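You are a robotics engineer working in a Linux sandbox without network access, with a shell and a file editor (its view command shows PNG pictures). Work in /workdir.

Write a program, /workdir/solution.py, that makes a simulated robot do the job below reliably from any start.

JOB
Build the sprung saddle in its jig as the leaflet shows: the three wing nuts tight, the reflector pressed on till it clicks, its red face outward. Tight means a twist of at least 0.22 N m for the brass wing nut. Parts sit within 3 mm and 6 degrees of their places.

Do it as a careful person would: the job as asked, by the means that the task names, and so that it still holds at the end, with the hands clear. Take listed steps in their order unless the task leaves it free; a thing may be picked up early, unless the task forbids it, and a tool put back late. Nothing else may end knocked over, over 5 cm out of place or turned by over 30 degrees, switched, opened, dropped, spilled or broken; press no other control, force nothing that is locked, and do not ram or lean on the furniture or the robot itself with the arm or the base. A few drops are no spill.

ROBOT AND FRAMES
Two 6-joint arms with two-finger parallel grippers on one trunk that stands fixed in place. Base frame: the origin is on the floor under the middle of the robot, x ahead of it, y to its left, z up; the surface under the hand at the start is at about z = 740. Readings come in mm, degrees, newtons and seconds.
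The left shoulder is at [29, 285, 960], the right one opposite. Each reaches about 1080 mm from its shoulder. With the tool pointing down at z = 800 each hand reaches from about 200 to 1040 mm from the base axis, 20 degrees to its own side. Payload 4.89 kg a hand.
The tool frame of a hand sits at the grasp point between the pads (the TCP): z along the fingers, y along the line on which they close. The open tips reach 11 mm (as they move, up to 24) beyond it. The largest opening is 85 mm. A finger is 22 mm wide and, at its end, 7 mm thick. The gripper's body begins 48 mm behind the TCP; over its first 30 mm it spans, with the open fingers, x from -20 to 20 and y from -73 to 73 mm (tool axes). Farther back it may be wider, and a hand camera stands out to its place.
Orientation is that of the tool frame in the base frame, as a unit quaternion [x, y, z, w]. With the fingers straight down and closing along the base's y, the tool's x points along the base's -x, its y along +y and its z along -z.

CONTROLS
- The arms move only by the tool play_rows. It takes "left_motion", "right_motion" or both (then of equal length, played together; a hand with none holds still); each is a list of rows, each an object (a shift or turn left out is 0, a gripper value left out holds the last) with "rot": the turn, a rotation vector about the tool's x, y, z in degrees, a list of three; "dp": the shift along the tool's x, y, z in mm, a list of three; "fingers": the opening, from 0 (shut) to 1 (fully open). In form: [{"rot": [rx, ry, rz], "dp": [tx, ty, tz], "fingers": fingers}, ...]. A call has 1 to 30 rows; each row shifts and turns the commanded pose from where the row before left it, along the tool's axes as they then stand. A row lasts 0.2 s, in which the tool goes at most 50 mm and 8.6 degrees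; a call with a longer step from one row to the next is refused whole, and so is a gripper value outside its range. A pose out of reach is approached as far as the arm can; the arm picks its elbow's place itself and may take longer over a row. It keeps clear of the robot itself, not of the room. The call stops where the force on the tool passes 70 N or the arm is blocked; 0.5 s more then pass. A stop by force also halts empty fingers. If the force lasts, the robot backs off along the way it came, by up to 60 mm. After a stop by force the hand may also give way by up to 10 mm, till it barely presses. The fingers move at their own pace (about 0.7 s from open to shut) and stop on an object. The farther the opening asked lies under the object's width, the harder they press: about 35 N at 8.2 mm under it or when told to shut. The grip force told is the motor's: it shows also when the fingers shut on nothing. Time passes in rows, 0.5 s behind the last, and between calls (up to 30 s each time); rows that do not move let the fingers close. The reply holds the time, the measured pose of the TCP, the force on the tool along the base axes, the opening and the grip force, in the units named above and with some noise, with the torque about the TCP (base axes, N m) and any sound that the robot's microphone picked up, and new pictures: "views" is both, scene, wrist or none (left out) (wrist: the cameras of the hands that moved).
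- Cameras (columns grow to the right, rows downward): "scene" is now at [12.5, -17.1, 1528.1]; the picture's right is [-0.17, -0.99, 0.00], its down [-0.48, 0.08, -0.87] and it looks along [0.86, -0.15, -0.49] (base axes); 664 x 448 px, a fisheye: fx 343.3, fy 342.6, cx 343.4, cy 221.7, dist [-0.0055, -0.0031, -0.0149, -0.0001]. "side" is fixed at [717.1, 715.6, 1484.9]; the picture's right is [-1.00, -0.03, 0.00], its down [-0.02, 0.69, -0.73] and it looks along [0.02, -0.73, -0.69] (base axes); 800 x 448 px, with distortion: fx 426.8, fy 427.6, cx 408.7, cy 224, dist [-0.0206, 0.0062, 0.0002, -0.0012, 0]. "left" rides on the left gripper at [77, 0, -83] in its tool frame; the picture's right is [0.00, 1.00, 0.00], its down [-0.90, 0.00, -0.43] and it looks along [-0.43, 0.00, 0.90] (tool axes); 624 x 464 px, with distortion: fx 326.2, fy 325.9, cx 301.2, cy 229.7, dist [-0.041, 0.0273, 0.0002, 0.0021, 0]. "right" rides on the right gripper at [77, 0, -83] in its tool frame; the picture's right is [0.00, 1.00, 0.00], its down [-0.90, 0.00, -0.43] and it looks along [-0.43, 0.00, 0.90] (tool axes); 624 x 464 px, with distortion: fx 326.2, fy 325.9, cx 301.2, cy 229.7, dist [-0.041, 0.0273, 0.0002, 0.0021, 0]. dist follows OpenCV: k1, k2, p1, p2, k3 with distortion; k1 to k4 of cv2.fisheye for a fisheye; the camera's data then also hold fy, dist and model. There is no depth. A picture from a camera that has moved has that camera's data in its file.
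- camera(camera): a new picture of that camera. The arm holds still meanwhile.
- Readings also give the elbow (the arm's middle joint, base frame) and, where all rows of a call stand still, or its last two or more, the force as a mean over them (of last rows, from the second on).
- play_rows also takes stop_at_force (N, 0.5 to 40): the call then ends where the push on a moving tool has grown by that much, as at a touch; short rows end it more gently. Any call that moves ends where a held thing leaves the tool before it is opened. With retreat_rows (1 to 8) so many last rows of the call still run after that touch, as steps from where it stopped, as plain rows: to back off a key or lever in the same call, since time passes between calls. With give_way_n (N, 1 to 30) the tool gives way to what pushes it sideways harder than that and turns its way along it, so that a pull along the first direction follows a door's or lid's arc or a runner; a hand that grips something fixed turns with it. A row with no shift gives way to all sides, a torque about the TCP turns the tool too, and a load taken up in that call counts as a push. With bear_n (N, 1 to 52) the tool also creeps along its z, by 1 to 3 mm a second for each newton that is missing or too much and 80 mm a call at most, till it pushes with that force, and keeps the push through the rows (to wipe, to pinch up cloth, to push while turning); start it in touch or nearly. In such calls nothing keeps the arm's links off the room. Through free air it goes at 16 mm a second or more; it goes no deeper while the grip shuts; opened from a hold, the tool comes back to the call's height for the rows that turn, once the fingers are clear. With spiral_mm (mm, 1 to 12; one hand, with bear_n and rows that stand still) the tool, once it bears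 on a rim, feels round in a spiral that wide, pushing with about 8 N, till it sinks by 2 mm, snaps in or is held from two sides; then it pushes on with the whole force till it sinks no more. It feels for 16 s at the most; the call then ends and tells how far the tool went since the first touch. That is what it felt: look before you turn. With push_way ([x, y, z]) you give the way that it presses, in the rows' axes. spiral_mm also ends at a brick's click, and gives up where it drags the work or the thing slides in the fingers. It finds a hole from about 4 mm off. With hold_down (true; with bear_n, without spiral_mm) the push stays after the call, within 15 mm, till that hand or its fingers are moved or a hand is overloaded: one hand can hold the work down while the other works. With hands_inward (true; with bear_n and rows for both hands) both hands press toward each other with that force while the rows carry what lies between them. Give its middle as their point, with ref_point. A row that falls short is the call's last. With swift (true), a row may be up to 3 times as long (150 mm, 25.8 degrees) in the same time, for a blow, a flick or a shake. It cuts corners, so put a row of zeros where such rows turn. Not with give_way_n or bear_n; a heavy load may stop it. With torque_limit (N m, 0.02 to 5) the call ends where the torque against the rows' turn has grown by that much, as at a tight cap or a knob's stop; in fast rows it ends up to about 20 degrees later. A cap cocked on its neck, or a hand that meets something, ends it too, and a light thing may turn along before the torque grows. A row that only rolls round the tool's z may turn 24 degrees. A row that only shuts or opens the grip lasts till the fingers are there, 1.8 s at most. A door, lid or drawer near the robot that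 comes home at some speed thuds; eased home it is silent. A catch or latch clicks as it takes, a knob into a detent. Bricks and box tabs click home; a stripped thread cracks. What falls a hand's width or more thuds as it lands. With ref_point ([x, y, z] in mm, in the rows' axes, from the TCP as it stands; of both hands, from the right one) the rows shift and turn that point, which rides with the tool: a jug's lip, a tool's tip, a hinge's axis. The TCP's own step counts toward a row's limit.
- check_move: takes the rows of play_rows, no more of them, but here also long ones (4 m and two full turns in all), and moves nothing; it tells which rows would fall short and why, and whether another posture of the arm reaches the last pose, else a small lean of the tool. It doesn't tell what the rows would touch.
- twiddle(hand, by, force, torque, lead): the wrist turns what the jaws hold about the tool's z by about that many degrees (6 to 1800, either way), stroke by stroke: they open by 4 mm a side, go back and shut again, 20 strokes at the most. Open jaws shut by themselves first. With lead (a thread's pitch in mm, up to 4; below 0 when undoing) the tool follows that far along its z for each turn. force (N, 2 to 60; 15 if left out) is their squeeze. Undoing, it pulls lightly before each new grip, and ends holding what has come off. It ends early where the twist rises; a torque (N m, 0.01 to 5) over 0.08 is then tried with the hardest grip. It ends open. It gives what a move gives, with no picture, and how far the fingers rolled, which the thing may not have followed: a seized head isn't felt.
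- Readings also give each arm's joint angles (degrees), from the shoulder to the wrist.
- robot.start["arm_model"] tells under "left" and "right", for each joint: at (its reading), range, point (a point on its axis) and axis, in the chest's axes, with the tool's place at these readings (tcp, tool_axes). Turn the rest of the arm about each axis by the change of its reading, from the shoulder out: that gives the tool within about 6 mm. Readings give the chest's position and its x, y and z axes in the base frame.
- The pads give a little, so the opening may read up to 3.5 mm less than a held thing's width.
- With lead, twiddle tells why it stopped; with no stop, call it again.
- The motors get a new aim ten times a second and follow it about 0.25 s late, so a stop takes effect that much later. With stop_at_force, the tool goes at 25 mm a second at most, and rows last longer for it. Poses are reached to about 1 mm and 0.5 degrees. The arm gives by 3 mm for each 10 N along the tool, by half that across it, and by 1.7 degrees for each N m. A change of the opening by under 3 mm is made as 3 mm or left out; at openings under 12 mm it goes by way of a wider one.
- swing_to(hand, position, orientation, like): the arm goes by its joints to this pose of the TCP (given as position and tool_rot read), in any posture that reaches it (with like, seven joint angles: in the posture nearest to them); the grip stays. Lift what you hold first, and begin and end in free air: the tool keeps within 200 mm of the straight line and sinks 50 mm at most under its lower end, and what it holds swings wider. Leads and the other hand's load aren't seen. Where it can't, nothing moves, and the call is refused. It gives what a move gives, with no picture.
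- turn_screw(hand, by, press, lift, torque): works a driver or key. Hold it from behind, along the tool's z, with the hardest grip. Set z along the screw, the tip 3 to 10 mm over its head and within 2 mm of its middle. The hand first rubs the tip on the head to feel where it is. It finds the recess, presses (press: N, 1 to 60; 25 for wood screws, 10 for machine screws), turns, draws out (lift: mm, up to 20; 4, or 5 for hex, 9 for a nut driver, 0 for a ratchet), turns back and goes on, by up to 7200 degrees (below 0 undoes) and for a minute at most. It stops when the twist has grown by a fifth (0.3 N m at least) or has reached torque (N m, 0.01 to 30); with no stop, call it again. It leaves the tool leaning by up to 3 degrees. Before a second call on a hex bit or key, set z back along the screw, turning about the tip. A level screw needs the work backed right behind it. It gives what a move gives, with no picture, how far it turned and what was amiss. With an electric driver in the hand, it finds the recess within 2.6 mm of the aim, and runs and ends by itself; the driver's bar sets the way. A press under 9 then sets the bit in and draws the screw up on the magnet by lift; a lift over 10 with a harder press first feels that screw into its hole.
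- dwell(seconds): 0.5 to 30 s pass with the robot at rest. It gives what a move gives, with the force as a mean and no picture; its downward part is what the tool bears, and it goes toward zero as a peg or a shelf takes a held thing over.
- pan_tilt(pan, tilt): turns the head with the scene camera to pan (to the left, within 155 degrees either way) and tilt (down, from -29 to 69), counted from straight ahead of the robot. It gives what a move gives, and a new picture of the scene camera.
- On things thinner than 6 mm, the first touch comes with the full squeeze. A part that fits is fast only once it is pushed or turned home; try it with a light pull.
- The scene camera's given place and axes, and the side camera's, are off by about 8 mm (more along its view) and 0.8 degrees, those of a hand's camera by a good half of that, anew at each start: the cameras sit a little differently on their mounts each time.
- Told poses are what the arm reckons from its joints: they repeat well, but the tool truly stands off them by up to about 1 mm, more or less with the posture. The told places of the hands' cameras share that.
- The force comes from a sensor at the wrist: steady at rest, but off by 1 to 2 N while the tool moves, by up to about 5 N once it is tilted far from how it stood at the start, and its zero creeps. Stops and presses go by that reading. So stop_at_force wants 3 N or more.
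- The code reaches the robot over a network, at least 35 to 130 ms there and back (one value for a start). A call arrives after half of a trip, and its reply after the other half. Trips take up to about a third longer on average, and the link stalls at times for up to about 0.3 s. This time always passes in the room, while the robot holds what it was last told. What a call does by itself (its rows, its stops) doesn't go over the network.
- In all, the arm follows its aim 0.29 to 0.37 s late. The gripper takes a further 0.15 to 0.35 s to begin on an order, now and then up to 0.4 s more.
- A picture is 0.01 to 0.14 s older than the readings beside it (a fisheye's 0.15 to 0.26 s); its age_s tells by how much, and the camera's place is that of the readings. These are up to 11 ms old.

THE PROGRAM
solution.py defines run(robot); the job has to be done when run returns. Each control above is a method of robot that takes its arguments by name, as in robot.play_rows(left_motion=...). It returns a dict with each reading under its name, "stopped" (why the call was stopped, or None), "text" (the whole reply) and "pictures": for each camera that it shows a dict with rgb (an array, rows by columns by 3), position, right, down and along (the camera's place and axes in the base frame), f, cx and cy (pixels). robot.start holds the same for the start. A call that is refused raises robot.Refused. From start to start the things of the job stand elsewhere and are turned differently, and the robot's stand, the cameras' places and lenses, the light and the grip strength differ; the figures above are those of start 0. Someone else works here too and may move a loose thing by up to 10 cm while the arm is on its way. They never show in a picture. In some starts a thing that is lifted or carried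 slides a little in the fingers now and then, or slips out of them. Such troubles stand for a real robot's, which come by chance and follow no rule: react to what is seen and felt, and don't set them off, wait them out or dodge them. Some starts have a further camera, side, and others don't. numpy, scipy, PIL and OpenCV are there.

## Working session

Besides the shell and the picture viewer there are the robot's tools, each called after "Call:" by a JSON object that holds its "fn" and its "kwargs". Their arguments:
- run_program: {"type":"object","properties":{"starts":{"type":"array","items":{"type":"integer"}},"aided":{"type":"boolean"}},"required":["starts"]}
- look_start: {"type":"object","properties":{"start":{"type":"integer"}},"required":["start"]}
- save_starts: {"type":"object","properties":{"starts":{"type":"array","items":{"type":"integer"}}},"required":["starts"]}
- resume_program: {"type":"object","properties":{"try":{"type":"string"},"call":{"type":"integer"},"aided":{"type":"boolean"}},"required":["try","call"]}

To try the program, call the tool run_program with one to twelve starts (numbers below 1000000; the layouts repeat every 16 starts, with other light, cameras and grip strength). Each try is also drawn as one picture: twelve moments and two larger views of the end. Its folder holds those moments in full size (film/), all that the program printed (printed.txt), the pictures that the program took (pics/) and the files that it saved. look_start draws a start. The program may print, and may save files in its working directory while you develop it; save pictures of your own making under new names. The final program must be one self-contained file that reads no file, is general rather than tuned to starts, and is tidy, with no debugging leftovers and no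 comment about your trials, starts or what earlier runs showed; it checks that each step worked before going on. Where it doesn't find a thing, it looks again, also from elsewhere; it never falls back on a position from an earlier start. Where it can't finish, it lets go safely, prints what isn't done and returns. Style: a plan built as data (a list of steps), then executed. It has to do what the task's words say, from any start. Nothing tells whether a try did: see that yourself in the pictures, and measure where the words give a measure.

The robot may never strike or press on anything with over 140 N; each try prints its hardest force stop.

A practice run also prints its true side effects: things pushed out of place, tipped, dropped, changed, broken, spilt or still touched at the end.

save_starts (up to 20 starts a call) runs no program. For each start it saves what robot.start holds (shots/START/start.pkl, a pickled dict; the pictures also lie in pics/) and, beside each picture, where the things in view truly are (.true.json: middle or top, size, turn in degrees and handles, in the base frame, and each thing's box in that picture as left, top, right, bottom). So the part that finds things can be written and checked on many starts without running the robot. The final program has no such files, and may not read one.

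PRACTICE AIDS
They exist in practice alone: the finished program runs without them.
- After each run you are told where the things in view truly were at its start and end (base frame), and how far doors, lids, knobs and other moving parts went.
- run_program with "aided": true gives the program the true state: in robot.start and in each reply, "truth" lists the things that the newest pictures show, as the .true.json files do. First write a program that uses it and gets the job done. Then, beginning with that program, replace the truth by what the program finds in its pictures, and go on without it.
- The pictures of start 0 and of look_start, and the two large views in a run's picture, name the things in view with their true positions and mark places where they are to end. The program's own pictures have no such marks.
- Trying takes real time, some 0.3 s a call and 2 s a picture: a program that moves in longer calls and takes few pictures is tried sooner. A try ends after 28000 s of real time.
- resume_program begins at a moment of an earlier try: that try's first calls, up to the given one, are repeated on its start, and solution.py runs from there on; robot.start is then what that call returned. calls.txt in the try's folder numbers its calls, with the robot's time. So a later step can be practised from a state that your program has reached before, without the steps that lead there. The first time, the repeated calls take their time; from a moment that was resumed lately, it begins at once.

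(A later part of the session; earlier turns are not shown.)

```bash
cd /workdir; cat dev/src/10_geometry.py dev/src/20_shapes.py dev/src/30_views.py
```

```text
from collections import Counter, namedtuple
from functools import cached_property, lru_cache
from itertools import product

import cv2
import numpy as np
from scipy.spatial import cKDTree
from scipy.spatial.transform import Rotation

X, Y, Z = np.eye(3)


# ---------------------------------------------------------------- poses (4 x 4, mm and degrees)

def unit(v):
    return v / np.maximum(np.linalg.norm(v, axis=-1, keepdims=True), 1e-9)


def shift(x=0.0, y=0.0, z=0.0):
    T = np.eye(4)
    T[:3, 3] = x, y, z
    return T


def turn(axis, degrees=1.0):
    T = np.eye(4)
    T[:3, :3] = cv2.Rodrigues(np.radians(degrees) * np.asarray(axis, float))[0]
    return T


def about(point, T):
    return shift(*point) @ T @ shift(*-np.asarray(point))


def nudge(step, pivot=(0, 0, 0)):
    """Six numbers as a shift and a turn about the pivot."""
    return shift(*step[:3]) @ about(pivot, turn(step[3:]))


def inverse(T):
    return np.linalg.inv(T)


def carry(T, points):
    return points @ T[:3, :3].T + T[:3, 3]


def rotvec(T):
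    return np.degrees(Rotation.from_matrix(T[:3, :3]).as_rotvec())


def angle(a, b):
    return np.degrees(np.arccos(np.clip(unit(a) @ unit(b), -1, 1)))


def align(a, b):
    """The least turn that takes direction a to direction b."""
    axis = np.cross(a, b)
    return turn(unit(axis) if np.linalg.norm(axis) > 1e-9 else unit(np.cross(a, [0.8, 0.6, 0.01])), angle(a, b))


def heading(v):
    return np.degrees(np.arctan2(v[1], v[0]))


def apart(a, b):
    """The level distance between two points."""
    return np.hypot(a[0] - b[0], a[1] - b[1])


def lattice(*axes):
    return np.stack(np.meshgrid(*axes, indexing="ij"), -1).reshape(-1, len(axes)).astype(float)


def thin(count, most):
    """Indices of at most so many of count items, evenly spread."""
    return np.linspace(0, count - 1, min(count, most)).astype(int)


# ---------------------------------------------------------------- solids

def polygon_distance(corners, points):
    """Signed distance of plane points from a polygon, below zero inside."""
    near, inside = np.full(len(points), np.inf), np.zeros(len(points), bool)
    for a, b in zip(corners, np.roll(corners, -1, 0)):
        e, w = b - a, points - a
        if a[0] != 0 or b[0] != 0:
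            near = np.minimum(near, np.linalg.norm(w - np.clip(w @ e / (e @ e), 0, 1)[:, None] * e, axis=1))
        if e[1] != 0:
            inside ^= ((a[1] > points[:, 1]) != (b[1] > points[:, 1])) & (w[:, 0] < e[0] * w[:, 1] / e[1])
    return np.where(inside, -near, near)


def sides(corners, spacing):
    """For each side of a counter-clockwise polygon: its start, points along it, its way and its outward normal."""
    for a, b in zip(corners, np.roll(corners, -1, 0)):
        n = max(1, round(np.linalg.norm(b - a) / spacing))
        way = unit(b - a)
        yield a, a + np.outer((np.arange(n) + 0.5) / n, b - a), way, np.array([way[1], -way[0]])


class Piece:
    """A swept polygon. edges: rows of (point, way, the normals of both faces); skin: rows of (point, normal)."""

    def __init__(self, edges, skin, distance, paint, place):
        edges, skin = np.array(edges, float), np.array(skin, float)
        self.edges, self.skin = edges @ place[:3, :3].T, skin @ place[:3, :3].T
        self.edges[:, 0] += place[:3, 3]
        self.skin[:, 0] += place[:3, 3]
        self.paint = paint
        self.distance = lambda points: distance(carry(inverse(place), points))


def lathe(profile, paint, place=np.eye(4), spacing=2.0):
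    """A profile of (radius, height) turned about z."""
    profile = np.array(profile, float)
    faces = list(sides(profile, spacing))
    edges, skin = [], []

    def spun(v, a):
        return v[0] * np.cos(a), v[0] * np.sin(a), v[1]

    def ring(radius):
        return np.linspace(0, 2 * np.pi, max(6, round(2 * np.pi * radius / spacing)), endpoint=False)

    for (corner, points, way, normal), (_, _, _, before) in zip(faces, faces[-1:] + faces):
        if corner[0] > 0:
            edges += [(spun(corner, a), (-np.sin(a), np.cos(a), 0), spun(before, a), spun(normal, a))
                      for a in ring(corner[0])]
        for p in points[points[:, 0] > 0]:
            skin += [(spun(p, a), spun(normal, a)) for a in ring(p[0])]
            if normal[0] > 0.5:
                half = np.pi / 36
                edges += [(spun(p, a), spun(way, a), spun(normal, a - half), spun(normal, a + half))
                          for a in np.arange(36) * 2 * half]
    return Piece(edges, skin, lambda q: polygon_distance(profile, np.c_[np.hypot(q[:, 0], q[:, 1]), q[:, 2]]),
                 paint, place)


def prism(outline, low, high, paint, place=np.eye(4), spacing=2.0):
    """An outline of (x, y) drawn up from z = low to high."""
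    outline = np.array(outline, float) + [1e-6, 0]
    faces = list(sides(outline, spacing))
    n = max(1, round((high - low) / spacing))
    levels = low + (np.arange(n) + 0.5) / n * (high - low)
    edges, skin = [], []
    for (corner, points, way, normal), (_, _, _, before) in zip(faces, faces[-1:] + faces):
        edges += [((*corner, z), Z, (*before, 0), (*normal, 0)) for z in levels]
        edges += [((*p, z), (*way, 0), (*normal, 0), cap) for p in points for z, cap in ((low, -Z), (high, Z))]
        skin += [((*p, z), (*normal, 0)) for p in points for z in levels]
    (x0, y0), (x1, y1) = outline.min(0), outline.max(0)
    grid = np.mgrid[x0 + spacing / 2:x1:spacing, y0 + spacing / 2:y1:spacing].reshape(2, -1).T
    skin += [((*p, z), cap) for p in grid[polygon_distance(outline, grid) < 0] for z, cap in ((low, -Z), (high, Z))]

    def distance(q):
        d = np.c_[polygon_distance(outline, q[:, :2]), np.maximum(low - q[:, 2], q[:, 2] - high)]
        return np.linalg.norm(np.maximum(d, 0), axis=1) + np.minimum(d.max(1), 0)
    return Piece(edges, skin, distance, paint, place)


def tube(inner, outer, low, high, paint, place=np.eye(4)):
    return lathe([(inner, low), (outer, low), (outer, high), (inner, high)], paint, place)


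def block(xs, ys, zs, paint, place=np.eye(4)):
    return prism([(xs[0], ys[0]), (xs[1], ys[0]), (xs[1], ys[1]), (xs[0], ys[1])], *zs, paint, place)


class Solid:
    """A union of pieces: its edges, its painted skin, and a grid that tells what is inside."""

    def __init__(self, *pieces, cell=0.6):
        edges, skin, paint = [], [], []
        for piece in pieces:
            e, s = piece.edges, piece.skin
            for other in pieces:
                if other is not piece:
                    off = 0.2 * unit(e[:, 2] - e[:, 3])
                    e = e[np.minimum(other.distance(e[:, 0] + off), other.distance(e[:, 0] - off)) > 0]
                    s = s[other.distance(s[:, 0] + 0.2 * s[:, 1]) > 0]
            edges.append(e)
            skin.append(s)
            paint += [piece.paint] * len(s)
        self.edges, self.skin, self.paint = np.concatenate(edges), np.concatenate(skin), np.array(paint)
        self.main_paint = np.bincount(self.paint).argmax()
        self.sharp = np.sum(self.edges[:, 2] * self.edges[:, 3], 1) < 0.8
        self.points = np.r_[self.edges[self.sharp, 0], self.skin[:, 0]]
        self.low, self.high, self.cell = self.points.min(0), self.points.max(0), cell
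        self.middle, self.radius = (self.low + self.high) / 2, np.linalg.norm(self.high - self.low) / 2
        self.filled = np.zeros(((self.high - self.low) / cell).astype(int) + 2, bool)
        for piece in pieces:
            first, last = ((f(piece.edges[:, 0], 0) - self.low) / cell for f in (np.min, np.max))
            cells = np.mgrid[tuple(slice(max(0, int(a)), int(b) + 1) for a, b in zip(first, last))].reshape(3, -1).T
            cells = cells[piece.distance(self.low + (cells + 0.5) * cell) < -0.55 * cell]
            self.filled[tuple(cells.T)] = True

    def hides(self, points, eye):
        """Which of the points, in the solid's own frame, it hides from the eye."""
        way = unit(eye - points) + 1e-9
        ends = np.sort([(self.low - points) / way, (self.high - points) / way], 0)
        enter, leave = np.maximum(ends[0].max(1), 0.8), ends[1].min(1)
        hidden, through = np.zeros(len(points), bool), np.flatnonzero(leave > enter)
        if len(through):
            steps = np.arange(0, (leave - enter).max(), 2 * self.cell)
            t = np.minimum(enter[through, None] + steps, leave[through, None])
            cells = (points[through, None] + t[..., None] * way[through, None] - self.low) / self.cell
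            hidden[through] = self.filled[tuple(np.maximum(cells, 0).astype(int).transpose(2, 0, 1))].any(1)
        return hidden

    def halo(self, eye, gap):
        """Points around its outline as seen from the eye, so far out."""
        a = np.linspace(0, 2 * np.pi, 16, endpoint=False)
        outward = carry(align(Z, eye - self.middle), np.c_[np.cos(a), np.sin(a), 0 * a])
        points = self.points[thin(len(self.points), 400)]
        corners = points[(unit(points - eye) @ outward.T).argmax(0)] + gap * outward
        steps = np.linalg.norm(np.roll(corners, -1, 0) - corners, axis=1)
        along = np.cumsum(steps) - steps
        return np.transpose([np.interp(np.arange(32) / 32 * steps.sum(), along, c, period=steps.sum()) for c in corners.T])


# ---------------------------------------------------------------- the kit, the jig and the hand as solids
# A part's origin is the middle of its foot as assembled, z up; x points to the saddle's nose.

BLACK, RED, BRASS, CREAM, STEEL, COIL, ANY = range(7)
STUDS = {"nose": (86.2, 0.0), "rear left": (-62.0, 45.0), "rear right": (-62.0, -45.0)}
STUD_TOP, SHELL_FLOOR, BOARD_THICK, PLATE = 91.6, 3.0, 9.0, 3.0
TAB_X, TAB_TOP = -106.0, 21.5
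BOARD = np.array([(-403.5, -150), (396, -150), (396, 150), (-403.5, 150)])
HOLDER = (351.5, 95.0)
LEAFLET = np.array([(-237.0, 0), (227, 0), (227, 310), (-237, 310)])  # with room for its play behind the board
LEAFLET_PLACE = shift(0, -160, -BOARD_THICK) @ turn(X, 115)


def chamfered(inner, outer, height, c):
    return [(inner, 0), (outer - 1.5 * c, 0), (outer, c), (outer, height - c), (outer - 1.5 * c, height),
            (inner, height)]


def make_frame():
    pieces = [tube(11.5, 14.5, PLATE, 34, BLACK), tube(0, 21, 0, PLATE, BLACK),
              block((-115, 0), (-11.1, 11.1), (0, PLATE), BLACK),
              block((TAB_X - 1.25, TAB_X + 1.25), (-7, 7), (PLATE, TAB_TOP), ANY)]
    for p in STUDS.values():
        pieces += [tube(4.9, 15, 0, PLATE, BLACK, shift(*p)),
                   block((0, np.hypot(*p) - 8), (-9.1, 9.1), (0, PLATE), BLACK, turn(Z, heading(p)))]
    return Solid(*pieces, cell=1.0)


def make_nut():
    wing = [(7, 2.5), (17.7, 8.8), (19, 19.6), (17.1, 22), (11.5, 22), (7, 11.3)]
    return Solid(lathe([(4.3, 0), (9.8, 0), (8, 12.7), (4.3, 12.7)], BRASS),
                 *[prism(wing, -1.8, 1.8, BRASS, turn(Z, a) @ turn(X, 90)) for a in (0, 180)])


def make_reflector():
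    return Solid(block((-6.5, 6.5), (-21.5, 21.5), (0, 30), BLACK), block((-9.4, -6.5), (-19.6, 19.6), (2.2, 27.8), RED))


def tray_outline():
    joint = np.arccos(50.2 / 140.2)
    return np.array([(-48.8 + 84.7 * np.cos(a), 84.7 * np.sin(a)) for a in np.linspace(joint, 2 * np.pi - joint, 40)]
                    + [(91.4 + 34.5 * np.cos(a), 34.5 * np.sin(a)) for a in np.linspace(-joint, joint, 16)])


def make_shell():
    """The tray as its floor and the top edge of its rim, and the three studs."""
    tray = prism(TRAY, 0, SHELL_FLOOR, RED, spacing=4)
    tray.edges = tray.edges[tray.edges[:, 3, 2] > 0.9]
    tray.edges[:, 0, 2] = 15.4
    stud = [(0, 0), (3.95, 0), (3.95, STUD_TOP - 0.7), (3.1, STUD_TOP), (0, STUD_TOP)]
    return Solid(tray, *[lathe(stud, ANY, shift(*p)) for p in STUDS.values()], cell=1.2)


def make_jig():
    """The board with its pegs and the post's holder."""
    pegs = [(-45, 94), (-45, -94), (76.4, 53), (76.4, -53), (135.4, 0), (-143, 0)]
    return Solid(prism(BOARD, -BOARD_THICK, 0, ANY, spacing=8), tube(12.5, 18.7, 0, 13.6, ANY, shift(*HOLDER)),
                 tube(0, 3.5, 0, 14, ANY, shift(351.5, 30)), *[tube(0, 6.3, 0, 20, ANY, shift(*p)) for p in pegs], cell=2.0)


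SOLIDS = {
    "buffer": Solid(lathe(chamfered(4.55, 11.95, 9.8, 0.9), CREAM)),
    "seat": Solid(lathe([(4.55, 0), (18.4, 0), (20, 1.1), (20, 7.7), (18.4, 8.8), (11.7, 8.8), (11.7, 12.1),
                         (10.1, 13.2), (4.55, 13.2)], BLACK)),
    "spacer": Solid(lathe(chamfered(4.6, 8.9, 54, 0.4), BRASS)),
    "spring": Solid(lathe([(12.7, 1), (14, 0), (15.1, 0), (16.5, 1), (16.5, 46.5), (15.1, 47.5), (14, 47.5),
                           (12.7, 46.5)], COIL), cell=0.8),
    "cup": Solid(lathe([(4.5, 0), (10.1, 0), (11.7, 1.1), (11.7, 4.4), (18.95, 4.4), (18.95, 11.2), (17.2, 12.4),
                        (4.5, 12.4)], STEEL)),
    "frame": make_frame(),
    "nut": make_nut(),
    "post": Solid(lathe(chamfered(9.55, 10.95, 104.8, 0.4), ANY)),
    "collar": Solid(lathe(chamfered(11.45, 16.95, 13.8, 0.7), RED)),
    "reflector": make_reflector(),
}
TRAY = tray_outline()
SHELL, JIG = make_shell(), make_jig()
SLOT = Solid(block((-1.8, 1.8), (-7.6, 7.6), (0, 0.4), ANY))


def pad(place=np.eye(4)):
    """A finger's origin is the middle of its pad's end, with y from the pad's face outward."""
    outline = [(-11, -37.5), (11, -37.5), (11, -3), (10.1, -0.9), (8, 0), (-8, 0), (-10.1, -0.9), (-11, -3)]
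    return prism(outline, -6.65, -0.05, BLACK, place @ turn(X, 90))


KNUCKLE = [(0, -40), (-13, -60), (-13, -78), (53, -78), (29, -45.5), (14, -44.5), (11, -38.5)]
FINGER = Solid(pad(), block((-7.5, 7.5), (6, 13), (-42, -7), BLACK),
               prism(KNUCKLE, -13.5, 13.5, BLACK, turn(Z, 90) @ turn(X, 90), 3), cell=0.8)
PALM = Solid(block((-20, 20), (-40, 40), (-100, -48), BLACK), block((-57, -30), (-16, 16), (-120, -82), BLACK),
             block((36, 93), (-16, 16), (-122, -81), BLACK), tube(0, 42, -190, -98, BLACK), cell=3.0)
NOMINAL_MOUNT = shift(77, 0, -83) @ turn(Y, -25.5) @ turn(Z, 90)


def tip_reach(width):
    """How far the finger tips reach beyond the TCP at this opening."""
    return np.sqrt(57.15 ** 2 - (width / 2 - 5.6) ** 2) - 32.7


def finger_poses(width):
    return [turn(Z, side) @ shift(0, width / 2, tip_reach(width)) for side in (0, 180)]


# ---------------------------------------------------------------- pictures, and fitting solids to their edges

def blur(image, sigma):
    return cv2.GaussianBlur(image, (0, 0), sigma)


def sample(image, pixels):
    """The image at an array of (column, row)."""
    flat = pixels.reshape(-1, 2).astype(np.float32)
    grid = np.resize(flat, (len(flat) // 1024 + 1, 1024, 2))
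    values = cv2.remap(image, grid, None, cv2.INTER_LINEAR)
    return values.reshape(-1, *image.shape[2:])[:len(flat)].reshape(pixels.shape[:-1] + image.shape[2:])


class View:
    """A picture from a hand's camera, with the pose and the opening that the hand had."""

    def __init__(self, arm, picture):
        self.arm, self.hand, self.width, self.rgb = arm, arm.pose, arm.width, picture["rgb"]
        self.focal, self.centre = np.array([picture["f"], picture["fy"]]), np.array([picture["cx"], picture["cy"]])
        self.dist, self.size = picture["dist"], np.array(self.rgb.shape[1::-1])
        self.paints, smooth = None, blur(self.rgb.astype(np.float32), 0.6)
        self.slopes = [cv2.Scharr(smooth, cv2.CV_32F, *way) / 32 for way in ((1, 0), (0, 1))]

    @property
    def eye(self):
        return carry(self.hand, self.arm.mount[:3, 3])

    def project(self, points):
        q = (points - self.eye) @ (self.hand @ self.arm.mount)[:3, :3]
        x, y = (np.clip(q[..., i] / np.maximum(q[..., 2], 1), -2, 2) for i in (0, 1))
        k1, k2, p1, p2 = self.dist[:4]
        r = x * x + y * y
        f = 1 + k1 * r + k2 * r * r + 2 * (p1 * y + p2 * x)
        return np.stack([x * f + p2 * r, y * f + p1 * r], -1) * self.focal + self.centre

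    def shows(self, points):
        """Which of the points lie in the picture and clear of the fingers."""
        pixels = self.project(points)
        seen = np.all((pixels > 3) & (pixels < self.size - 4), 1)
        for finger in finger_poses(self.width):
            back = inverse(self.hand @ finger)
            seen[seen] = ~FINGER.hides(carry(back, points[seen]), carry(back, self.eye))
        return seen

    def sees(self, solid, pose, points, cover):
        """Which of these points of the solid are in plain view."""
        seen = self.shows(carry(pose, points))
        for other, place in [(solid, pose), *cover]:
            back = inverse(place)
            seen[seen] = ~other.hides(carry(back @ pose, points[seen]), carry(back, self.eye))
        return seen

    def contour(self, solid, pose, most=400, cover=()):
        """The solid's edges that this view has to show: their points, their ways, which are outline, and the
        length that each stands for."""
        eye, edges = carry(inverse(pose), self.eye), solid.edges
        a, b = (np.einsum("ni,ni->n", eye - edges[:, 0], edges[:, i]) > 0 for i in (2, 3))
        every = np.flatnonzero((a != b) | (a & b & solid.sharp))
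        keep = every[thin(len(every), most)]
        keep = keep[self.sees(solid, pose, edges[keep, 0], cover)]
        return carry(pose, edges[keep, 0]), edges[keep, 1] @ pose[:3, :3].T, (a != b)[keep], 2 * max(1, len(every) / most)

    def linearise(self, points):
        """The points' pixels, and how these move with the points."""
        pixels = self.project(points[:, None] + 0.1 * np.eye(4, 3, -1))
        return pixels[:, 0], (pixels[:, 1:] - pixels[:, :1]) / 0.1

    def shifted(self, points, offsets):
        """The columns and rows of the points for each of the offsets."""
        pixels, moves = self.linearise(points)
        return [np.clip(offsets @ moves[..., i].T + pixels[:, i] + 0.5, 0, self.size[i] - 1).astype(int) for i in (0, 1)]

    def across(self, points, ways):
        return unit(self.project(points + 0.1 * ways) - self.project(points))[:, ::-1] * [1, -1]

    def match(self, points, ways, reach):
        """For edge points: how far off the picture's edge lies, how that changes with the point, and its weight."""
        (pixels, moves), across = self.linearise(points), self.across(points, ways)
        steps = np.arange(-reach - 0.5, reach + 0.6, 0.5)
        gx, gy = (sample(slope, pixels[:, None] + across[:, None] * steps[:, None]) for slope in self.slopes)
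        rise, skew = (np.linalg.norm(gx * d[:, None, :1] + gy * d[:, None, 1:], axis=2)
                      for d in (across, across[:, ::-1] * [1, -1]))
        rise = cv2.GaussianBlur(rise, (3, 1), 0, borderType=cv2.BORDER_REPLICATE)
        inner = rise[:, 1:-1]
        peaks = (inner >= rise[:, :-2]) & (inner > rise[:, 2:]) & (inner > 1.7 * skew[:, 1:-1]) & (inner > 1.5)
        best = (np.sqrt(inner) * peaks * np.exp(-1.5 * (steps[1:-1] / reach) ** 2)).argmax(1) + 1
        a, b, c = (rise[np.arange(len(points)), best + i] for i in (-1, 0, 1))
        offsets = steps[best] + np.clip(0.25 * (a - c) / np.minimum(a - 2 * b + c, -1e-6), -0.5, 0.5)
        return offsets, np.einsum("nij,nj->ni", moves, across), peaks.any(1) * b * b / (b * b + 16)

    @cached_property
    def edge_maps(self):
        """For eight directions, how clearly an edge runs across each of them near each pixel."""
        gx, gy = self.slopes
        rises = [np.linalg.norm(gx * np.float32(np.cos(a)) + gy * np.float32(np.sin(a)), axis=2)
                 for a in np.arange(8) * np.pi / 8]
        clear = [np.maximum(rises[k] - 1.5 * rises[k - 4], 0) ** 2 for k in range(8)]
        return np.uint8([255 * blur(c / (c + 0.1 * rise ** 2 + 25), 1.0) for c, rise in zip(clear, rises)])

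    def echo(self, points, ways, offsets):
        """For each offset of the edge points, how many of them come to lie on edges of the picture."""
        (u, v), across = self.shifted(points, offsets), self.across(points, ways)
        return self.edge_maps[np.rint(np.arctan2(across[:, 1], across[:, 0]) * 8 / np.pi).astype(int) % 8, v, u].sum(1) / 255


def adjust(sights, slack, reaches, cover=()):
    """Finds the numbers that lay the solids' edges on those of the pictures.

    sights: (view, solid, its pose as a function of the numbers). slack: how large each number may be.
    reaches: how far edges are sought in each round, in pixels. Also returns the share of edges borne out."""
    stiff, x, share = np.diag(1 / np.square(slack)), np.zeros(len(slack)), 0.0
    for reach in reaches:
        rows = []
        for view, solid, place in sights:
            pose = place(x)
            points, ways, outline, _ = view.contour(solid, pose, 400 + 4 * int(solid.radius), cover)
            if len(points):
                offsets, pull, weights = view.match(points, ways, reach)
                own = carry(inverse(pose), points)
                slopes = [np.sum((carry(place(x + step), own) - points) * pull, 1) / 0.01
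                          for step in 0.01 * np.eye(len(x))]
                rows.append(np.c_[offsets, weights, 0.4 + 0.6 * outline, np.transpose(slopes)])
        if sum(map(len, rows)) < 20:
            return x, 0.0
        rows, step = np.concatenate(rows), np.zeros(len(x))
        (offsets, weights, counts), slopes = rows[:, :3].T, rows[:, 3:]
        for _ in range(6):
            w = weights * counts / (1 + ((offsets - slopes @ step) / (reach / 3)) ** 2) / reach
            step = np.linalg.solve(slopes.T @ (slopes * w[:, None]) + stiff, slopes.T @ (offsets * w) - stiff @ x)
        x = x + step
        share = np.average(weights * np.exp(-(offsets - slopes @ step) ** 2), weights=counts)
    return x, share


def fit(solid, pose, views, slack, reaches=(4, 3, 2, 1.5), cover=()):
    """A solid's pose, bettered from the views, and the share of its edges that they bear out."""
    def place(x):
        return nudge(x, carry(pose, solid.middle)) @ pose
    x, share = adjust([(view, solid, place) for view in views], slack, reaches, cover)
    return place(x), share


def pad_sights(views):
    return [(view, Solid(*map(pad, finger_poses(view.width)), cell=1.0), lambda x, hand=view.hand: hand @ nudge(x[:6]))
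            for view in views]


def find_mount(arm, views):
    """Where a hand's camera truly sits, from the finger pads that it sees at several openings."""
    sights, offsets = pad_sights(views), lattice(*[np.arange(-16, 17)] * 3)
    votes = sum(view.echo(*view.contour(pads, view.hand, 100)[:2], offsets @ view.hand[:3, :3].T)
                for view, pads, _ in sights)
    arm.mount = shift(*-offsets[votes.argmax()]) @ arm.mount
    x, share = adjust(sights, (3, 3, 3, 0.5, 0.5, 0.5), (5, 4, 3, 2, 1.5, 1.5))
    arm.mount = inverse(nudge(x)) @ arm.mount
    return share


def trim_mount(arm, views, shell):
    """Betters the camera's mount with the shell, which has to stand still from view to view."""
    def place(x, hand):
        return hand @ nudge(x[:6]) @ inverse(hand) @ nudge(x[6:], shell[:3, 3]) @ shell
    sights = pad_sights(views) + [(view, SHELL, lambda x, hand=view.hand: place(x, hand)) for view in views]
    x, share = adjust(sights, (2, 2, 2, 0.4, 0.4, 0.4, 3, 3, 3, 0.05, 0.05, 1), (5, 3, 2, 1.5, 1.5))
    arm.mount = inverse(nudge(x[:6])) @ arm.mount
    return share
```

```bash
cd /workdir; cat dev/src/35_paints.py dev/src/40_arm.py dev/src/50_bench.py
```

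```text
# ---------------------------------------------------------------- colours

GROUND_COLOURS = np.log(np.float32([(1, 1, 1), (1.27, 1.06, 0.80), (1.72, 0.49, 0.44)]))  # table, board, shell


def ramp(x, zero, one):
    return np.clip((x - zero) / np.float32(one - zero), 0, 1)


def disc(radius):
    return cv2.getStructuringElement(cv2.MORPH_ELLIPSE, (2 * radius + 1,) * 2)


def read_paints(view, jig):
    """Per pixel, from 0 to 255: the evidence for each paint (170 is none either way), how much it stands out
    from the table, the board and the shell, and how colourful it is."""
    def stencil(outline, pose):
        points = np.concatenate([along for _, along, _, _ in sides(outline, 4)])
        pixels = view.project(carry(jig @ pose, np.pad(points, ((0, 0), (0, 1)))))
        return cv2.fillPoly(np.zeros(view.rgb.shape[:2], np.uint8), [np.rint(pixels).astype(np.int32)], 1)
    zone = np.maximum(stencil(BOARD, np.eye(4)), 2 * stencil(TRAY, shift(z=14)))
    logs = np.log(blur(view.rgb.astype(np.float32), 0.7) + 4)
    probes = carry(jig, lattice(np.arange(-600, 600, 10), np.arange(-150, 450, 10), [0]))
    u, v = view.project(probes[view.shows(probes)]).astype(int).T
    u, v = u[zone[v, u] < 2], v[zone[v, u] < 2]
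    logs -= np.median(logs[v, u] - GROUND_COLOURS[zone[v, u]], 0) if len(u) else np.median(logs, (0, 1))
    red, yellow, bright = logs[..., 0] - logs[..., 1], logs[..., 1] - logs[..., 2], np.log(np.exp(logs).mean(2))
    colourful, scarlet = np.hypot(red, yellow), ramp(red - yellow, 0.2, 0.45)
    grounds = [ramp(colourful, 0.13, 0.06), ramp(np.hypot(red - 0.18, yellow - 0.28), 0.15, 0.07), scarlet]
    bare, lit, light = np.choose(zone, grounds), bright - np.float32([0, 0.04, -0.13])[zone], 0
    for _ in range(3):
        weight = bare * np.exp(-((lit - light) / 0.3) ** 2)
        total, count = (blur(cv2.resize(m, None, fx=1 / 8, fy=1 / 8, interpolation=cv2.INTER_AREA), 5)
                        for m in (weight * lit, weight))
        light = cv2.resize(total / (count + 0.01), tuple(view.size))
    bright = bright - light
    grounds[0] *= ramp(np.abs(bright), 0.35, 0.18)
    grounds[1] *= ramp(bright, -0.8, -0.45)
    ground = np.max([like * cv2.dilate(np.uint8(zone == k), disc(6)) for k, like in enumerate(grounds)], 0)
    slope = np.hypot(*(cv2.Scharr(np.exp(bright), cv2.CV_32F, *way) / 32 for way in ((1, 0), (0, 1))))
    busy = blur(np.minimum(slope, 0.1), 3)
    grey, brass = ramp(colourful, 0.25, 0.12), ramp(yellow - np.abs(red), 0.18, 0.32)
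    paints = [np.maximum(grey * ramp(bright, -0.15, -0.45), ramp(bright, -1.1, -1.5)), scarlet,
              np.maximum(brass, 0.5 * ramp(bright, 0.3, 0.45)), ramp(bright, 0.12, 0.3) * ramp(red, 0.16, 0.1),
              grey * ramp(bright, -0.5, -0.25), ramp(busy, 0.025, 0.055) * (1 - brass) * (1 - scarlet)]
    maps = [(paint - np.maximum(ground, 0.5) + 1) / 1.5 for paint in paints] + [(1.3 - 0.3 * ground) / 1.5]
    maps += [np.maximum(1 - ground, ramp(busy, 0.012, 0.035)), ramp(colourful, 0.2, 0.35)]
    maps = np.uint8(255 * np.dstack(maps) + 0.5)
    maps[stencil(LEAFLET, LEAFLET_PLACE) > 0] = [150] * 7 + [0, 0]
    return maps


# ---------------------------------------------------------------- arms

DOWN, WIDEST, STRETCH, ROLL = turn(Y, 180), 85.0, 810.0, 166.0


def row(step):
    return {"dp": step[:3, 3].tolist(), "rot": rotvec(step).tolist()}


def fingers(opening):
    return {**STILL, "fingers": float(min(1.0, opening / WIDEST))}


def rolls(degrees, pace, pitch=0.0):
    """Rows that roll the tool about its z, following a thread of this pitch."""
    count = int(abs(degrees) / pace) + 1
    return [row(turn(Z, degrees / count) @ shift(z=pitch * degrees / count / 360))] * count


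STILL = row(np.eye(4))


def hand_pose(position, yaw=0.0, lean=0.0):
    """Fingers down with the camera on the robot's side, leaned away from the robot and then turned by yaw."""
    return shift(*position) @ turn(Z, yaw) @ turn(Y, -lean) @ DOWN


def hand_yaw(pose):
    return heading((align(pose[:3, 2], -Z) @ pose)[:3, 0] * -1)


def wrap(degrees, period=360.0):
    return (degrees + period / 2) % period - period / 2


class Trouble(Exception):
    """A step did not work."""


def raised(pose, by):
    return shift(z=by) @ pose


def lean_of(pose):
    return angle(pose[:3, 2], -Z)


class Arm:
    def __init__(self, robot, name):
        self.robot, self.name, self.side = robot, name, 1 if name == "left" else -1
        start = robot.start
        self.base = np.array(start["chest position"]) + start["arm_model"][name]["point"][0]
        self.mount, self.offset, self.load, self.heard = NOMINAL_MOUNT, np.zeros(3), None, ""
        self.read(start)
        self.aim = self.pose

    def read(self, reply):
        self.reply, self.heard = reply, self.heard + str(reply.get("heard", ""))
        self.pose = shift(*self.offset + reply[self.name + "_position"])
        self.pose[:3, :3] = Rotation.from_quat(reply[self.name + "_tool_rot"]).as_matrix()
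        if self.name in reply.get("pictures", {}):
            axes = np.transpose([reply["pictures"][self.name][key] for key in ("right", "down", "along")])
            self.pose[:3, :3] = Rotation.from_matrix(axes @ NOMINAL_MOUNT[:3, :3].T).as_matrix()
        self.width, self.squeeze = reply[self.name + "_width"], reply[self.name + "_grip_force"]
        self.force, self.torque = (np.array(reply[self.name + key]) for key in ("_wrist_force", "_ft_torque"))
        return reply

    def joints(self, pose):
        """For a tool pose: where the wrist's last joint, its middle one and the forearm's end are."""
        wrist = pose[:3, 3] - 242 * pose[:3, 2]
        bearing = np.arctan2(wrist[1] - self.base[1], wrist[0] - self.base[0])
        bearing += self.side * np.arcsin(133 / max(134, apart(wrist, self.base)))
        across, (x, y, z) = np.array([-np.sin(bearing), np.cos(bearing), 0]), pose[:3, 2]
        middle = wrist - 100 * unit(np.array([-z * across[1], z * across[0], x * across[1] - y * across[0]]))
        return np.array([wrist, middle, middle + self.side * 133 * across])

    def posture(self, pose):
        """For a tool pose: how far the arm is stretched (817 mm at most), and the last joint's angle."""
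        wrist, middle, forearm = self.joints(pose)
        return np.linalg.norm(forearm - self.base), heading([pose[:3, 0] @ (middle - wrist), pose[:3, 1] @ (wrist - middle)])

    def strain(self, pose):
        """What it costs to take this pose; infinite where the arm cannot."""
        stretch, roll = self.posture(pose)
        if not 350 < stretch < STRETCH or abs(roll) > ROLL:
            return np.inf
        return 0.2 * max(0, stretch - 785) + 0.02 * abs(roll)

    def drawn_in(self, pose):
        """The pose, or where it is too far, the like of it nearer to the shoulder."""
        while self.posture(pose)[0] > STRETCH + 2:
            pose = shift(*3 * unit(self.base - pose[:3, 3])[:2]) @ pose
        return pose

    def between(self, start, goal, shares):
        """Poses on the straight way from start to goal, rolling the way that the last joint can."""
        tilt = rotvec(align(start[:3, 2], goal[:3, 2]))
        roll = rotvec(inverse(turn(tilt) @ start) @ goal)[2]
        roll += 360 * round((self.posture(goal)[1] - self.posture(start)[1] - roll) / 360)
        poses = [turn(tilt, s) @ start @ turn(Z, roll * s) for s in shares]
        for pose, s in zip(poses, shares):
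            pose[:3, 3] = start[:3, 3] + s * (goal[:3, 3] - start[:3, 3])
        return poses

    def rows(self, goals, pace):
        """Rows through the poses, with a pause at each corner."""
        rows, at = [], self.aim
        for goal in goals:
            eighths = self.between(at, goal, np.linspace(0, 1, 9))
            swing = 8 * rotvec(inverse(eighths[0]) @ eighths[1])
            count = int(max(np.linalg.norm(goal[:3, 3] - at[:3, 3]) / pace, np.linalg.norm(swing) / 8.3)) + 1
            rows += [STILL] * bool(rows)
            for pose in self.between(at, goal, np.arange(1, count + 1) / count):
                rows.append(row(inverse(at) @ pose))
                at = pose
        return rows

    def play(self, rows, **options):
        """Plays rows and keeps track of the commanded pose, from which the next rows will count.
        Tells whether a touch or a twist that was asked for ended them."""
        for first in range(0, len(rows), 30):
            chunk, last = rows[first:first + 30], first + 30 >= len(rows)
            asked = {key: value for key, value in options.items() if last or key != "views"}
            stopped = self.read(self.robot.play_rows(**{self.name + "_motion": chunk}, **asked))["stopped"]
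            for step in chunk:
                self.aim = self.aim @ nudge([*step["dp"], *step["rot"]])
            if stopped or "views" in asked or "bear_n" in asked:
                self.aim = self.pose
            if self.load and not self.load.is_held(self):
                raise Trouble(f"the {self.load.thing.kind} left the {self.name} hand")
            if stopped and not {"stop_at_force", "torque_limit"} & set(options):
                raise Trouble(f"the {self.name} hand was stopped: {stopped}")
            if stopped:
                return True
        return False

    def go(self, *goals, opening=None, look=False):
        """Moves through the poses; with look, comes to rest and returns the camera's view."""
        rows = self.rows(goals, 48) + [STILL] * (2 if look else 0)
        if opening is not None:
            rows[0] = {**fingers(opening), **rows[0]}
        self.play(rows, **({"views": "wrist"} if look else {}))
        if goals and np.linalg.norm((self.pose - goals[-1])[:3, 3]) > 8:
            raise Trouble(f"the {self.name} hand did not get where it was sent")
        return View(self, self.reply["pictures"][self.name]) if look else None

    def feel(self, goal, force=4.0, pace=4.0):
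        """Moves slowly toward the pose and stops at a touch; returns how far short of it the hand ends."""
        touched = self.play(self.rows([goal], pace), stop_at_force=force)
        return np.linalg.norm((self.pose - goal)[:3, 3]) if touched else 0.0

    def set_fingers(self, opening):
        self.play([fingers(opening)])


# ---------------------------------------------------------------- what lies on the bench

KIT = {"buffer": 4, "seat": 2, "spacer": 1, "spring": 2, "cup": 2, "frame": 1, "nut": 3, "post": 1, "collar": 1,
       "reflector": 1}
ROUND = {"buffer", "seat", "spacer", "spring", "cup", "post", "collar"}
ENDS_ALIKE = {"buffer", "spacer", "spring", "post", "collar"}
UPRIGHT, LYING, UPSIDE_DOWN = np.eye(4), turn(Y, 90), turn(Y, 180)
RESTS = {  # how a part may lie, and after what turn about the vertical it looks the same
    **{kind: [(UPRIGHT, 0), (LYING, 180)] for kind in ENDS_ALIKE},
    "seat": [(UPRIGHT, 0), (UPSIDE_DOWN, 0)],
    "cup": [(UPRIGHT, 0), (UPSIDE_DOWN, 0)],
    "frame": [(UPRIGHT, 360)],
    "nut": [(UPRIGHT, 180)] + [(turn(X, 92) @ turn(Z, roll), 360) for roll in (-15, 15)],
    "reflector": [(UPRIGHT, 360), (LYING, 180), (turn(Y, -90), 180), (turn(X, 90), 360)],
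}
CORNER, CELL, CELLS = np.array([300.0, -800.0]), 2.0, (450, 800)
MAP = CORNER + CELL * (lattice(*map(np.arange, CELLS)) + 0.5)


def cells(points):
    return tuple(np.clip(((points[..., i] - CORNER[i]) / CELL).astype(int), 0, CELLS[i] - 1) for i in (0, 1))


def edge_worth(solid):
    """The square mm of colour that a mm of edge is worth as evidence; among a spring's coils edges are cheap."""
    return 2.0 if solid.main_paint == COIL else 6.0


def stamp(heights, solid, pose):
    points = carry(pose, solid.points)
    np.maximum.at(heights, cells(points), points[:, 2])


class Thing:
    def __init__(self, kind, pose):
        self.kind, self.solid, self.pose = kind, SOLIDS[kind], pose
        self.gain = self.colour = self.share = self.moves = 0

    @property
    def middle(self):
        return carry(self.pose, self.solid.middle)

    @property
    def spot(self):
        return self.pose[:3, 3] if self.kind == "frame" else self.middle

    @property
    def likely(self):
        return self.share > 0.24 and self.gain > 60 and self.colour > -0.08

    def overlaps(self, solid, pose):
        own = self.solid.points[thin(len(self.solid.points), 300)]
        points = carry(inverse(pose) @ self.pose, self.solid.middle + 0.8 * (own - self.solid.middle))
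        return np.mean(cKDTree(solid.points).query(points, distance_upper_bound=3)[0] < 3) > 0.2


def from_above(views, read, heights):
    """For each cell of the map: the mean of read(view) over the views that show the cell at this height."""
    coarse = np.c_[MAP, heights.ravel()].reshape(*CELLS, 3)[::2, ::2].reshape(-1, 3)
    total, count = 0.0, 0.0
    for view in views:
        near = 1e5 * view.shows(coarse) / np.sum((coarse - view.eye) ** 2, 1)
        total = total + near[:, None] ** 2 * sample(read(view), view.project(coarse)).reshape(len(coarse), -1)
        count = count + near[:, None] ** 2
    mean = np.float32(total / (count + 1e-3)).reshape(CELLS[0] // 2, CELLS[1] // 2, -1)
    return cv2.resize(mean, CELLS[::-1])


def find_shell(views, table):
    """The shell is the largest red patch; its nose is the patch's thin end."""
    def redness(view):
        return np.float32(view.rgb[..., 0] > 2.0 * view.rgb[..., 1] + 10)
    red = np.uint8(from_above(views, redness, np.full(CELLS, table + 15)) > 0.5)
    red = cv2.morphologyEx(cv2.morphologyEx(red, cv2.MORPH_CLOSE, disc(4)), cv2.MORPH_OPEN, disc(10))
    labels = cv2.connectedComponents(red)[1].ravel()
    if not labels.any():
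        return None
    patch = MAP[labels == np.bincount(labels)[1:].argmax() + 1]
    middle = patch.mean(0)
    way = np.linalg.svd(patch - middle, full_matrices=False)[2][0]
    way *= np.sign(np.mean(((patch - middle) @ way) ** 3))
    offsets, best = lattice(*[np.arange(-20, 21, 2)] * 2, np.arange(-12, 13, 3)), []
    for yaw in heading(way) + np.arange(-12, 13, 1.5):
        pose = shift(*middle + 17 * way, table + BOARD_THICK) @ turn(Z, yaw)
        votes = sum(view.echo(*view.contour(SHELL, pose, 80)[:2], offsets) for view in views)
        best.append((votes.max(), shift(*offsets[votes.argmax()]) @ pose))
    pose, share = fit(SHELL, max(best, key=lambda b: b[0])[1], views, (5, 5, 5, 0.1, 0.1, 2), (6, 4, 3, 2, 1.5))
    return pose if share > 0.25 else None


class Bench:
    """The jig, what is built on the shell, the loose things, and maps of how high all this stands."""

    def __init__(self, shell, views):
        self.shell, self.built, self.things = shell, [], []
        self.jig = fit(JIG, shell, views, (3, 3, 0.3, 0.05, 0.05, 1), (5, 3, 2, 1.5), [(SHELL, shell)])[0]
        self.table = self.jig[2, 3] - BOARD_THICK
        x, y, _ = carry(inverse(self.jig), np.c_[MAP, np.full(len(MAP), self.table)]).T.reshape(3, *CELLS)
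        self.brink = polygon_distance(BOARD, np.c_[x.ravel(), y.ravel()]).reshape(CELLS)
        in_tray = polygon_distance(TRAY, np.c_[x.ravel(), y.ravel()]).reshape(CELLS) < 0
        self.floor = np.float32(self.table + BOARD_THICK * (self.brink < 0) + SHELL_FLOOR * in_tray)
        leaflet = (np.abs(x + 5) < 232) * np.clip((-160 - y) * 2.2, 0, 280)
        gaudy = np.uint8((from_above(views, self.paints, self.floor + 10)[..., -1] > 110) & (self.brink > 12))
        cloths = cv2.morphologyEx(cv2.morphologyEx(gaudy, cv2.MORPH_OPEN, disc(3)), cv2.MORPH_CLOSE, disc(3))
        cloths = gaudy & cv2.dilate(cv2.morphologyEx(cloths, cv2.MORPH_OPEN, disc(15)), disc(10))
        self.clutter = np.maximum(leaflet, 50.0 * cv2.morphologyEx(cloths, cv2.MORPH_CLOSE, disc(10)))
        self.zone = (self.clutter == 0) & (self.brink < 260) & (MAP[:, 0].reshape(CELLS) < 1140)
        self.fixtures = np.maximum(self.floor, np.float32(self.table + self.clutter))
        stamp(self.fixtures, JIG, self.jig)

    def paints(self, view):
        if view.paints is None:
            view.paints = read_paints(view, self.jig)
        return view.paints

    def assembly(self):
        return [(SHELL, self.shell)] + [(SOLIDS[kind], self.shell @ place) for kind, place in self.built]

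    def solids(self, without=None):
        return self.assembly() + [(thing.solid, thing.pose) for thing in self.things if thing is not without]

    def missing(self):
        return Counter(KIT) - Counter([kind for kind, _ in self.built] + [thing.kind for thing in self.things])

    def rested(self, solid, pose, offsets=np.zeros((1, 3))):
        """The level offsets, each with the rise or fall that brings the solid to rest on what is under it."""
        points = carry(pose, solid.edges[solid.sharp, 0])
        points = points[thin(len(points), 250)] + offsets[:, None]
        return np.c_[offsets[:, :2], (self.floor[cells(points)] - points[..., 2]).max(1)]

    def settle(self, thing, most):
        """Lays a thing flat that is tilted by at most so many degrees; tells whether it did."""
        up = thing.pose[2, :3]
        flat = unit(up * [1, 1, 0]) if thing.kind in ROUND and abs(up[2]) < 0.3 else np.eye(3)[np.abs(up).argmax()]
        flat = thing.pose[:3, :3] @ flat * np.sign(flat @ up)
        if angle(flat, Z) > most or thing.kind == "nut" and up[2] < 0.5:
            return False
        thing.pose = about(thing.middle, align(flat, Z)) @ thing.pose
        rise = self.rested(thing.solid, thing.pose)[0]
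        thing.pose = shift(*rise * (abs(rise[2]) < 1 + most / 4)) @ thing.pose
        return True

    def attitudes(self, kind, spot):
        """The ways that a part may lie here: flat, or tipped over the board's edge."""
        step = 6 if kind == "frame" else 12 if kind in ("spring", "post", "spacer") else 20
        poses = [turn(Z, yaw) @ rest for rest, period in RESTS[kind] for yaw in range(0, max(period, 1), step)]
        if -5 < self.brink[cells(spot)] < SOLIDS[kind].radius and kind != "frame":
            outward = unit(np.array([self.brink[cells(spot + 4 * d)] - self.brink[cells(spot - 4 * d)] for d in (X, Y, Z)]))
            poses += [turn(np.cross(Z, outward), tilt) @ pose for pose in poses for tilt in (15, 30)]
        return poses

    def tint(self, solid, pose, views, offsets, cover, most):
        """For each offset of the solid: the colours' evidence, in square mm and as a mean. Its paints count for it
        within its outline, and against it just outside."""
        inside, outside, area = np.zeros(len(offsets)), np.zeros(len(offsets)), 1e-6
        for view in views:
            eye, skin, paints = carry(inverse(pose), view.eye), solid.skin, self.paints(view)
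            facing = np.einsum("ni,ni->n", unit(eye - skin[:, 0]), skin[:, 1])
            front = np.flatnonzero(facing > 0.15)
            keep = front[thin(len(front), most)]
            weight = 4 * len(front) / len(keep)
            keep = keep[view.sees(solid, pose, skin[keep, 0], cover)]
            weight = weight * facing[keep] * (0.7 + 0.3 * skin[keep, 1] @ pose[2, :3])
            u, v = view.shifted(carry(pose, skin[keep, 0]), offsets)
            inside += (paints[v, u, solid.paint[keep]] / 170 - 1) @ weight
            area += weight.sum()
            halo = solid.halo(eye, 3.5)
            u, v = view.shifted(carry(pose, halo[view.sees(solid, pose, halo, cover)]), offsets)
            outside += np.maximum(paints[v, u, solid.main_paint] / 170 - 1, 0).sum(1) * solid.radius
        return (inside - outside) / len(views), inside / area

    def votes(self, solid, pose, views, offsets, cover):
        """For each offset of the solid: the evidence from colours and edges."""
        contours = [(view, *view.contour(solid, pose, 90, cover)) for view in views]
        edges = sum(length * (view.echo(points, ways, offsets) - 0.15 * len(points)) for view, points, ways, _, length in contours)
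        return self.tint(solid, pose, views, offsets, cover, 90)[0] + edge_worth(solid) * edges / len(views)

    def judge(self, thing, views, cover, slack):
        """Lays the thing on the pictures' edges and tells how well they bear it out."""
        thing.pose, thing.share = fit(thing.solid, thing.pose, views, slack, cover=cover)
        gain, colour = self.tint(thing.solid, thing.pose, views, np.zeros((1, 3)), cover, 400)
        length = np.mean([len(c[0]) * c[3] for c in (view.contour(thing.solid, thing.pose, 200, cover) for view in views)])
        thing.gain = gain[0] + 2 * edge_worth(thing.solid) * length * (thing.share - 0.27)
        thing.colour = colour[0]
        return thing

    def identify(self, kind, spot, views, cover):
        """The pose in which a part of this kind best explains what the views show near the spot."""
        solid, spot = SOLIDS[kind], np.array([*spot[:2], self.floor[cells(spot)]])
        views = sorted((view for view in views if view.shows(spot[None])[0]), key=lambda v: np.linalg.norm(v.eye - spot))[:4]
        cover = [(other, place) for other, place in cover if apart(place[:3, 3], spot) < other.radius + solid.radius + 80]
        if not views:
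            return Thing(kind, shift(*spot))
        level, tries = lattice(*[np.linspace(-1, 1, 15) * max(12, solid.radius / 5)] * 2, [0]), []
        for attitude in self.attitudes(kind, spot):
            pose = shift(*spot) @ attitude @ shift(*-solid.middle * (kind != "frame"))
            pose = shift(*self.rested(solid, pose)[0]) @ pose
            offsets = self.rested(solid, pose, level)
            gain = self.votes(solid, pose, views[:3], offsets, cover)
            tries.append((gain.max(), shift(*offsets[gain.argmax()]) @ pose))
        tries = [self.judge(Thing(kind, pose), views, cover, (3, 3, 0.7, 4, 4, 8))
                 for _, pose in sorted(tries, key=lambda t: -t[0])[:3]]
        return max(tries, key=lambda thing: thing.gain)

    def spots(self, kind, above, count):
        """Where the map shows most of this kind's paints."""
        solid = SOLIDS[kind]
        paints = np.unique(solid.paint[solid.paint != ANY]) if kind != "post" else [ANY]
        strength = np.float32(np.maximum(above[..., paints].max(2) / 170 - 0.6, 0) * above[..., -2] / 255)
        strength = blur(strength * self.zone, min(solid.radius, 35) / 2.5 / CELL)
        peaks = np.flatnonzero((strength == cv2.dilate(strength, disc(6))) & (strength > 0.03))
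        return MAP[peaks[np.argsort(-strength.ravel()[peaks])[:count]]]

    def search(self, views, wanted):
        """Adds to the things those of the wanted kinds and numbers that the views show, the clearest first."""
        above, wanted, found = from_above(views, self.paints, self.floor + 8), Counter(wanted), {}
        for spare, least in ((1, 0.45), (3, 0.35), (6, 0.0)):
            cover, taken = self.solids(), np.zeros(CELLS, np.float32)
            for solid, pose in cover:
                stamp(taken, solid, pose)
            above[cv2.dilate(taken, disc(2)) > self.floor + 1.5] = 0
            for kind in +wanted:
                in_holder = kind == "post" and spare == 1
                for spot in [carry(self.jig, np.r_[HOLDER, 0])] if in_holder else self.spots(kind, above, wanted[kind] + spare):
                    if (kind, *spot) not in found:
                        found[(kind, *spot)] = self.identify(kind, spot, views, cover)
            for thing in sorted(found.values(), key=lambda thing: -thing.gain):
                if wanted[thing.kind] and thing.likely and thing.share > least:
                    if not any(thing.overlaps(*other) for other in self.solids()):
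                        self.things.append(thing)
                        wanted[thing.kind] -= 1
```

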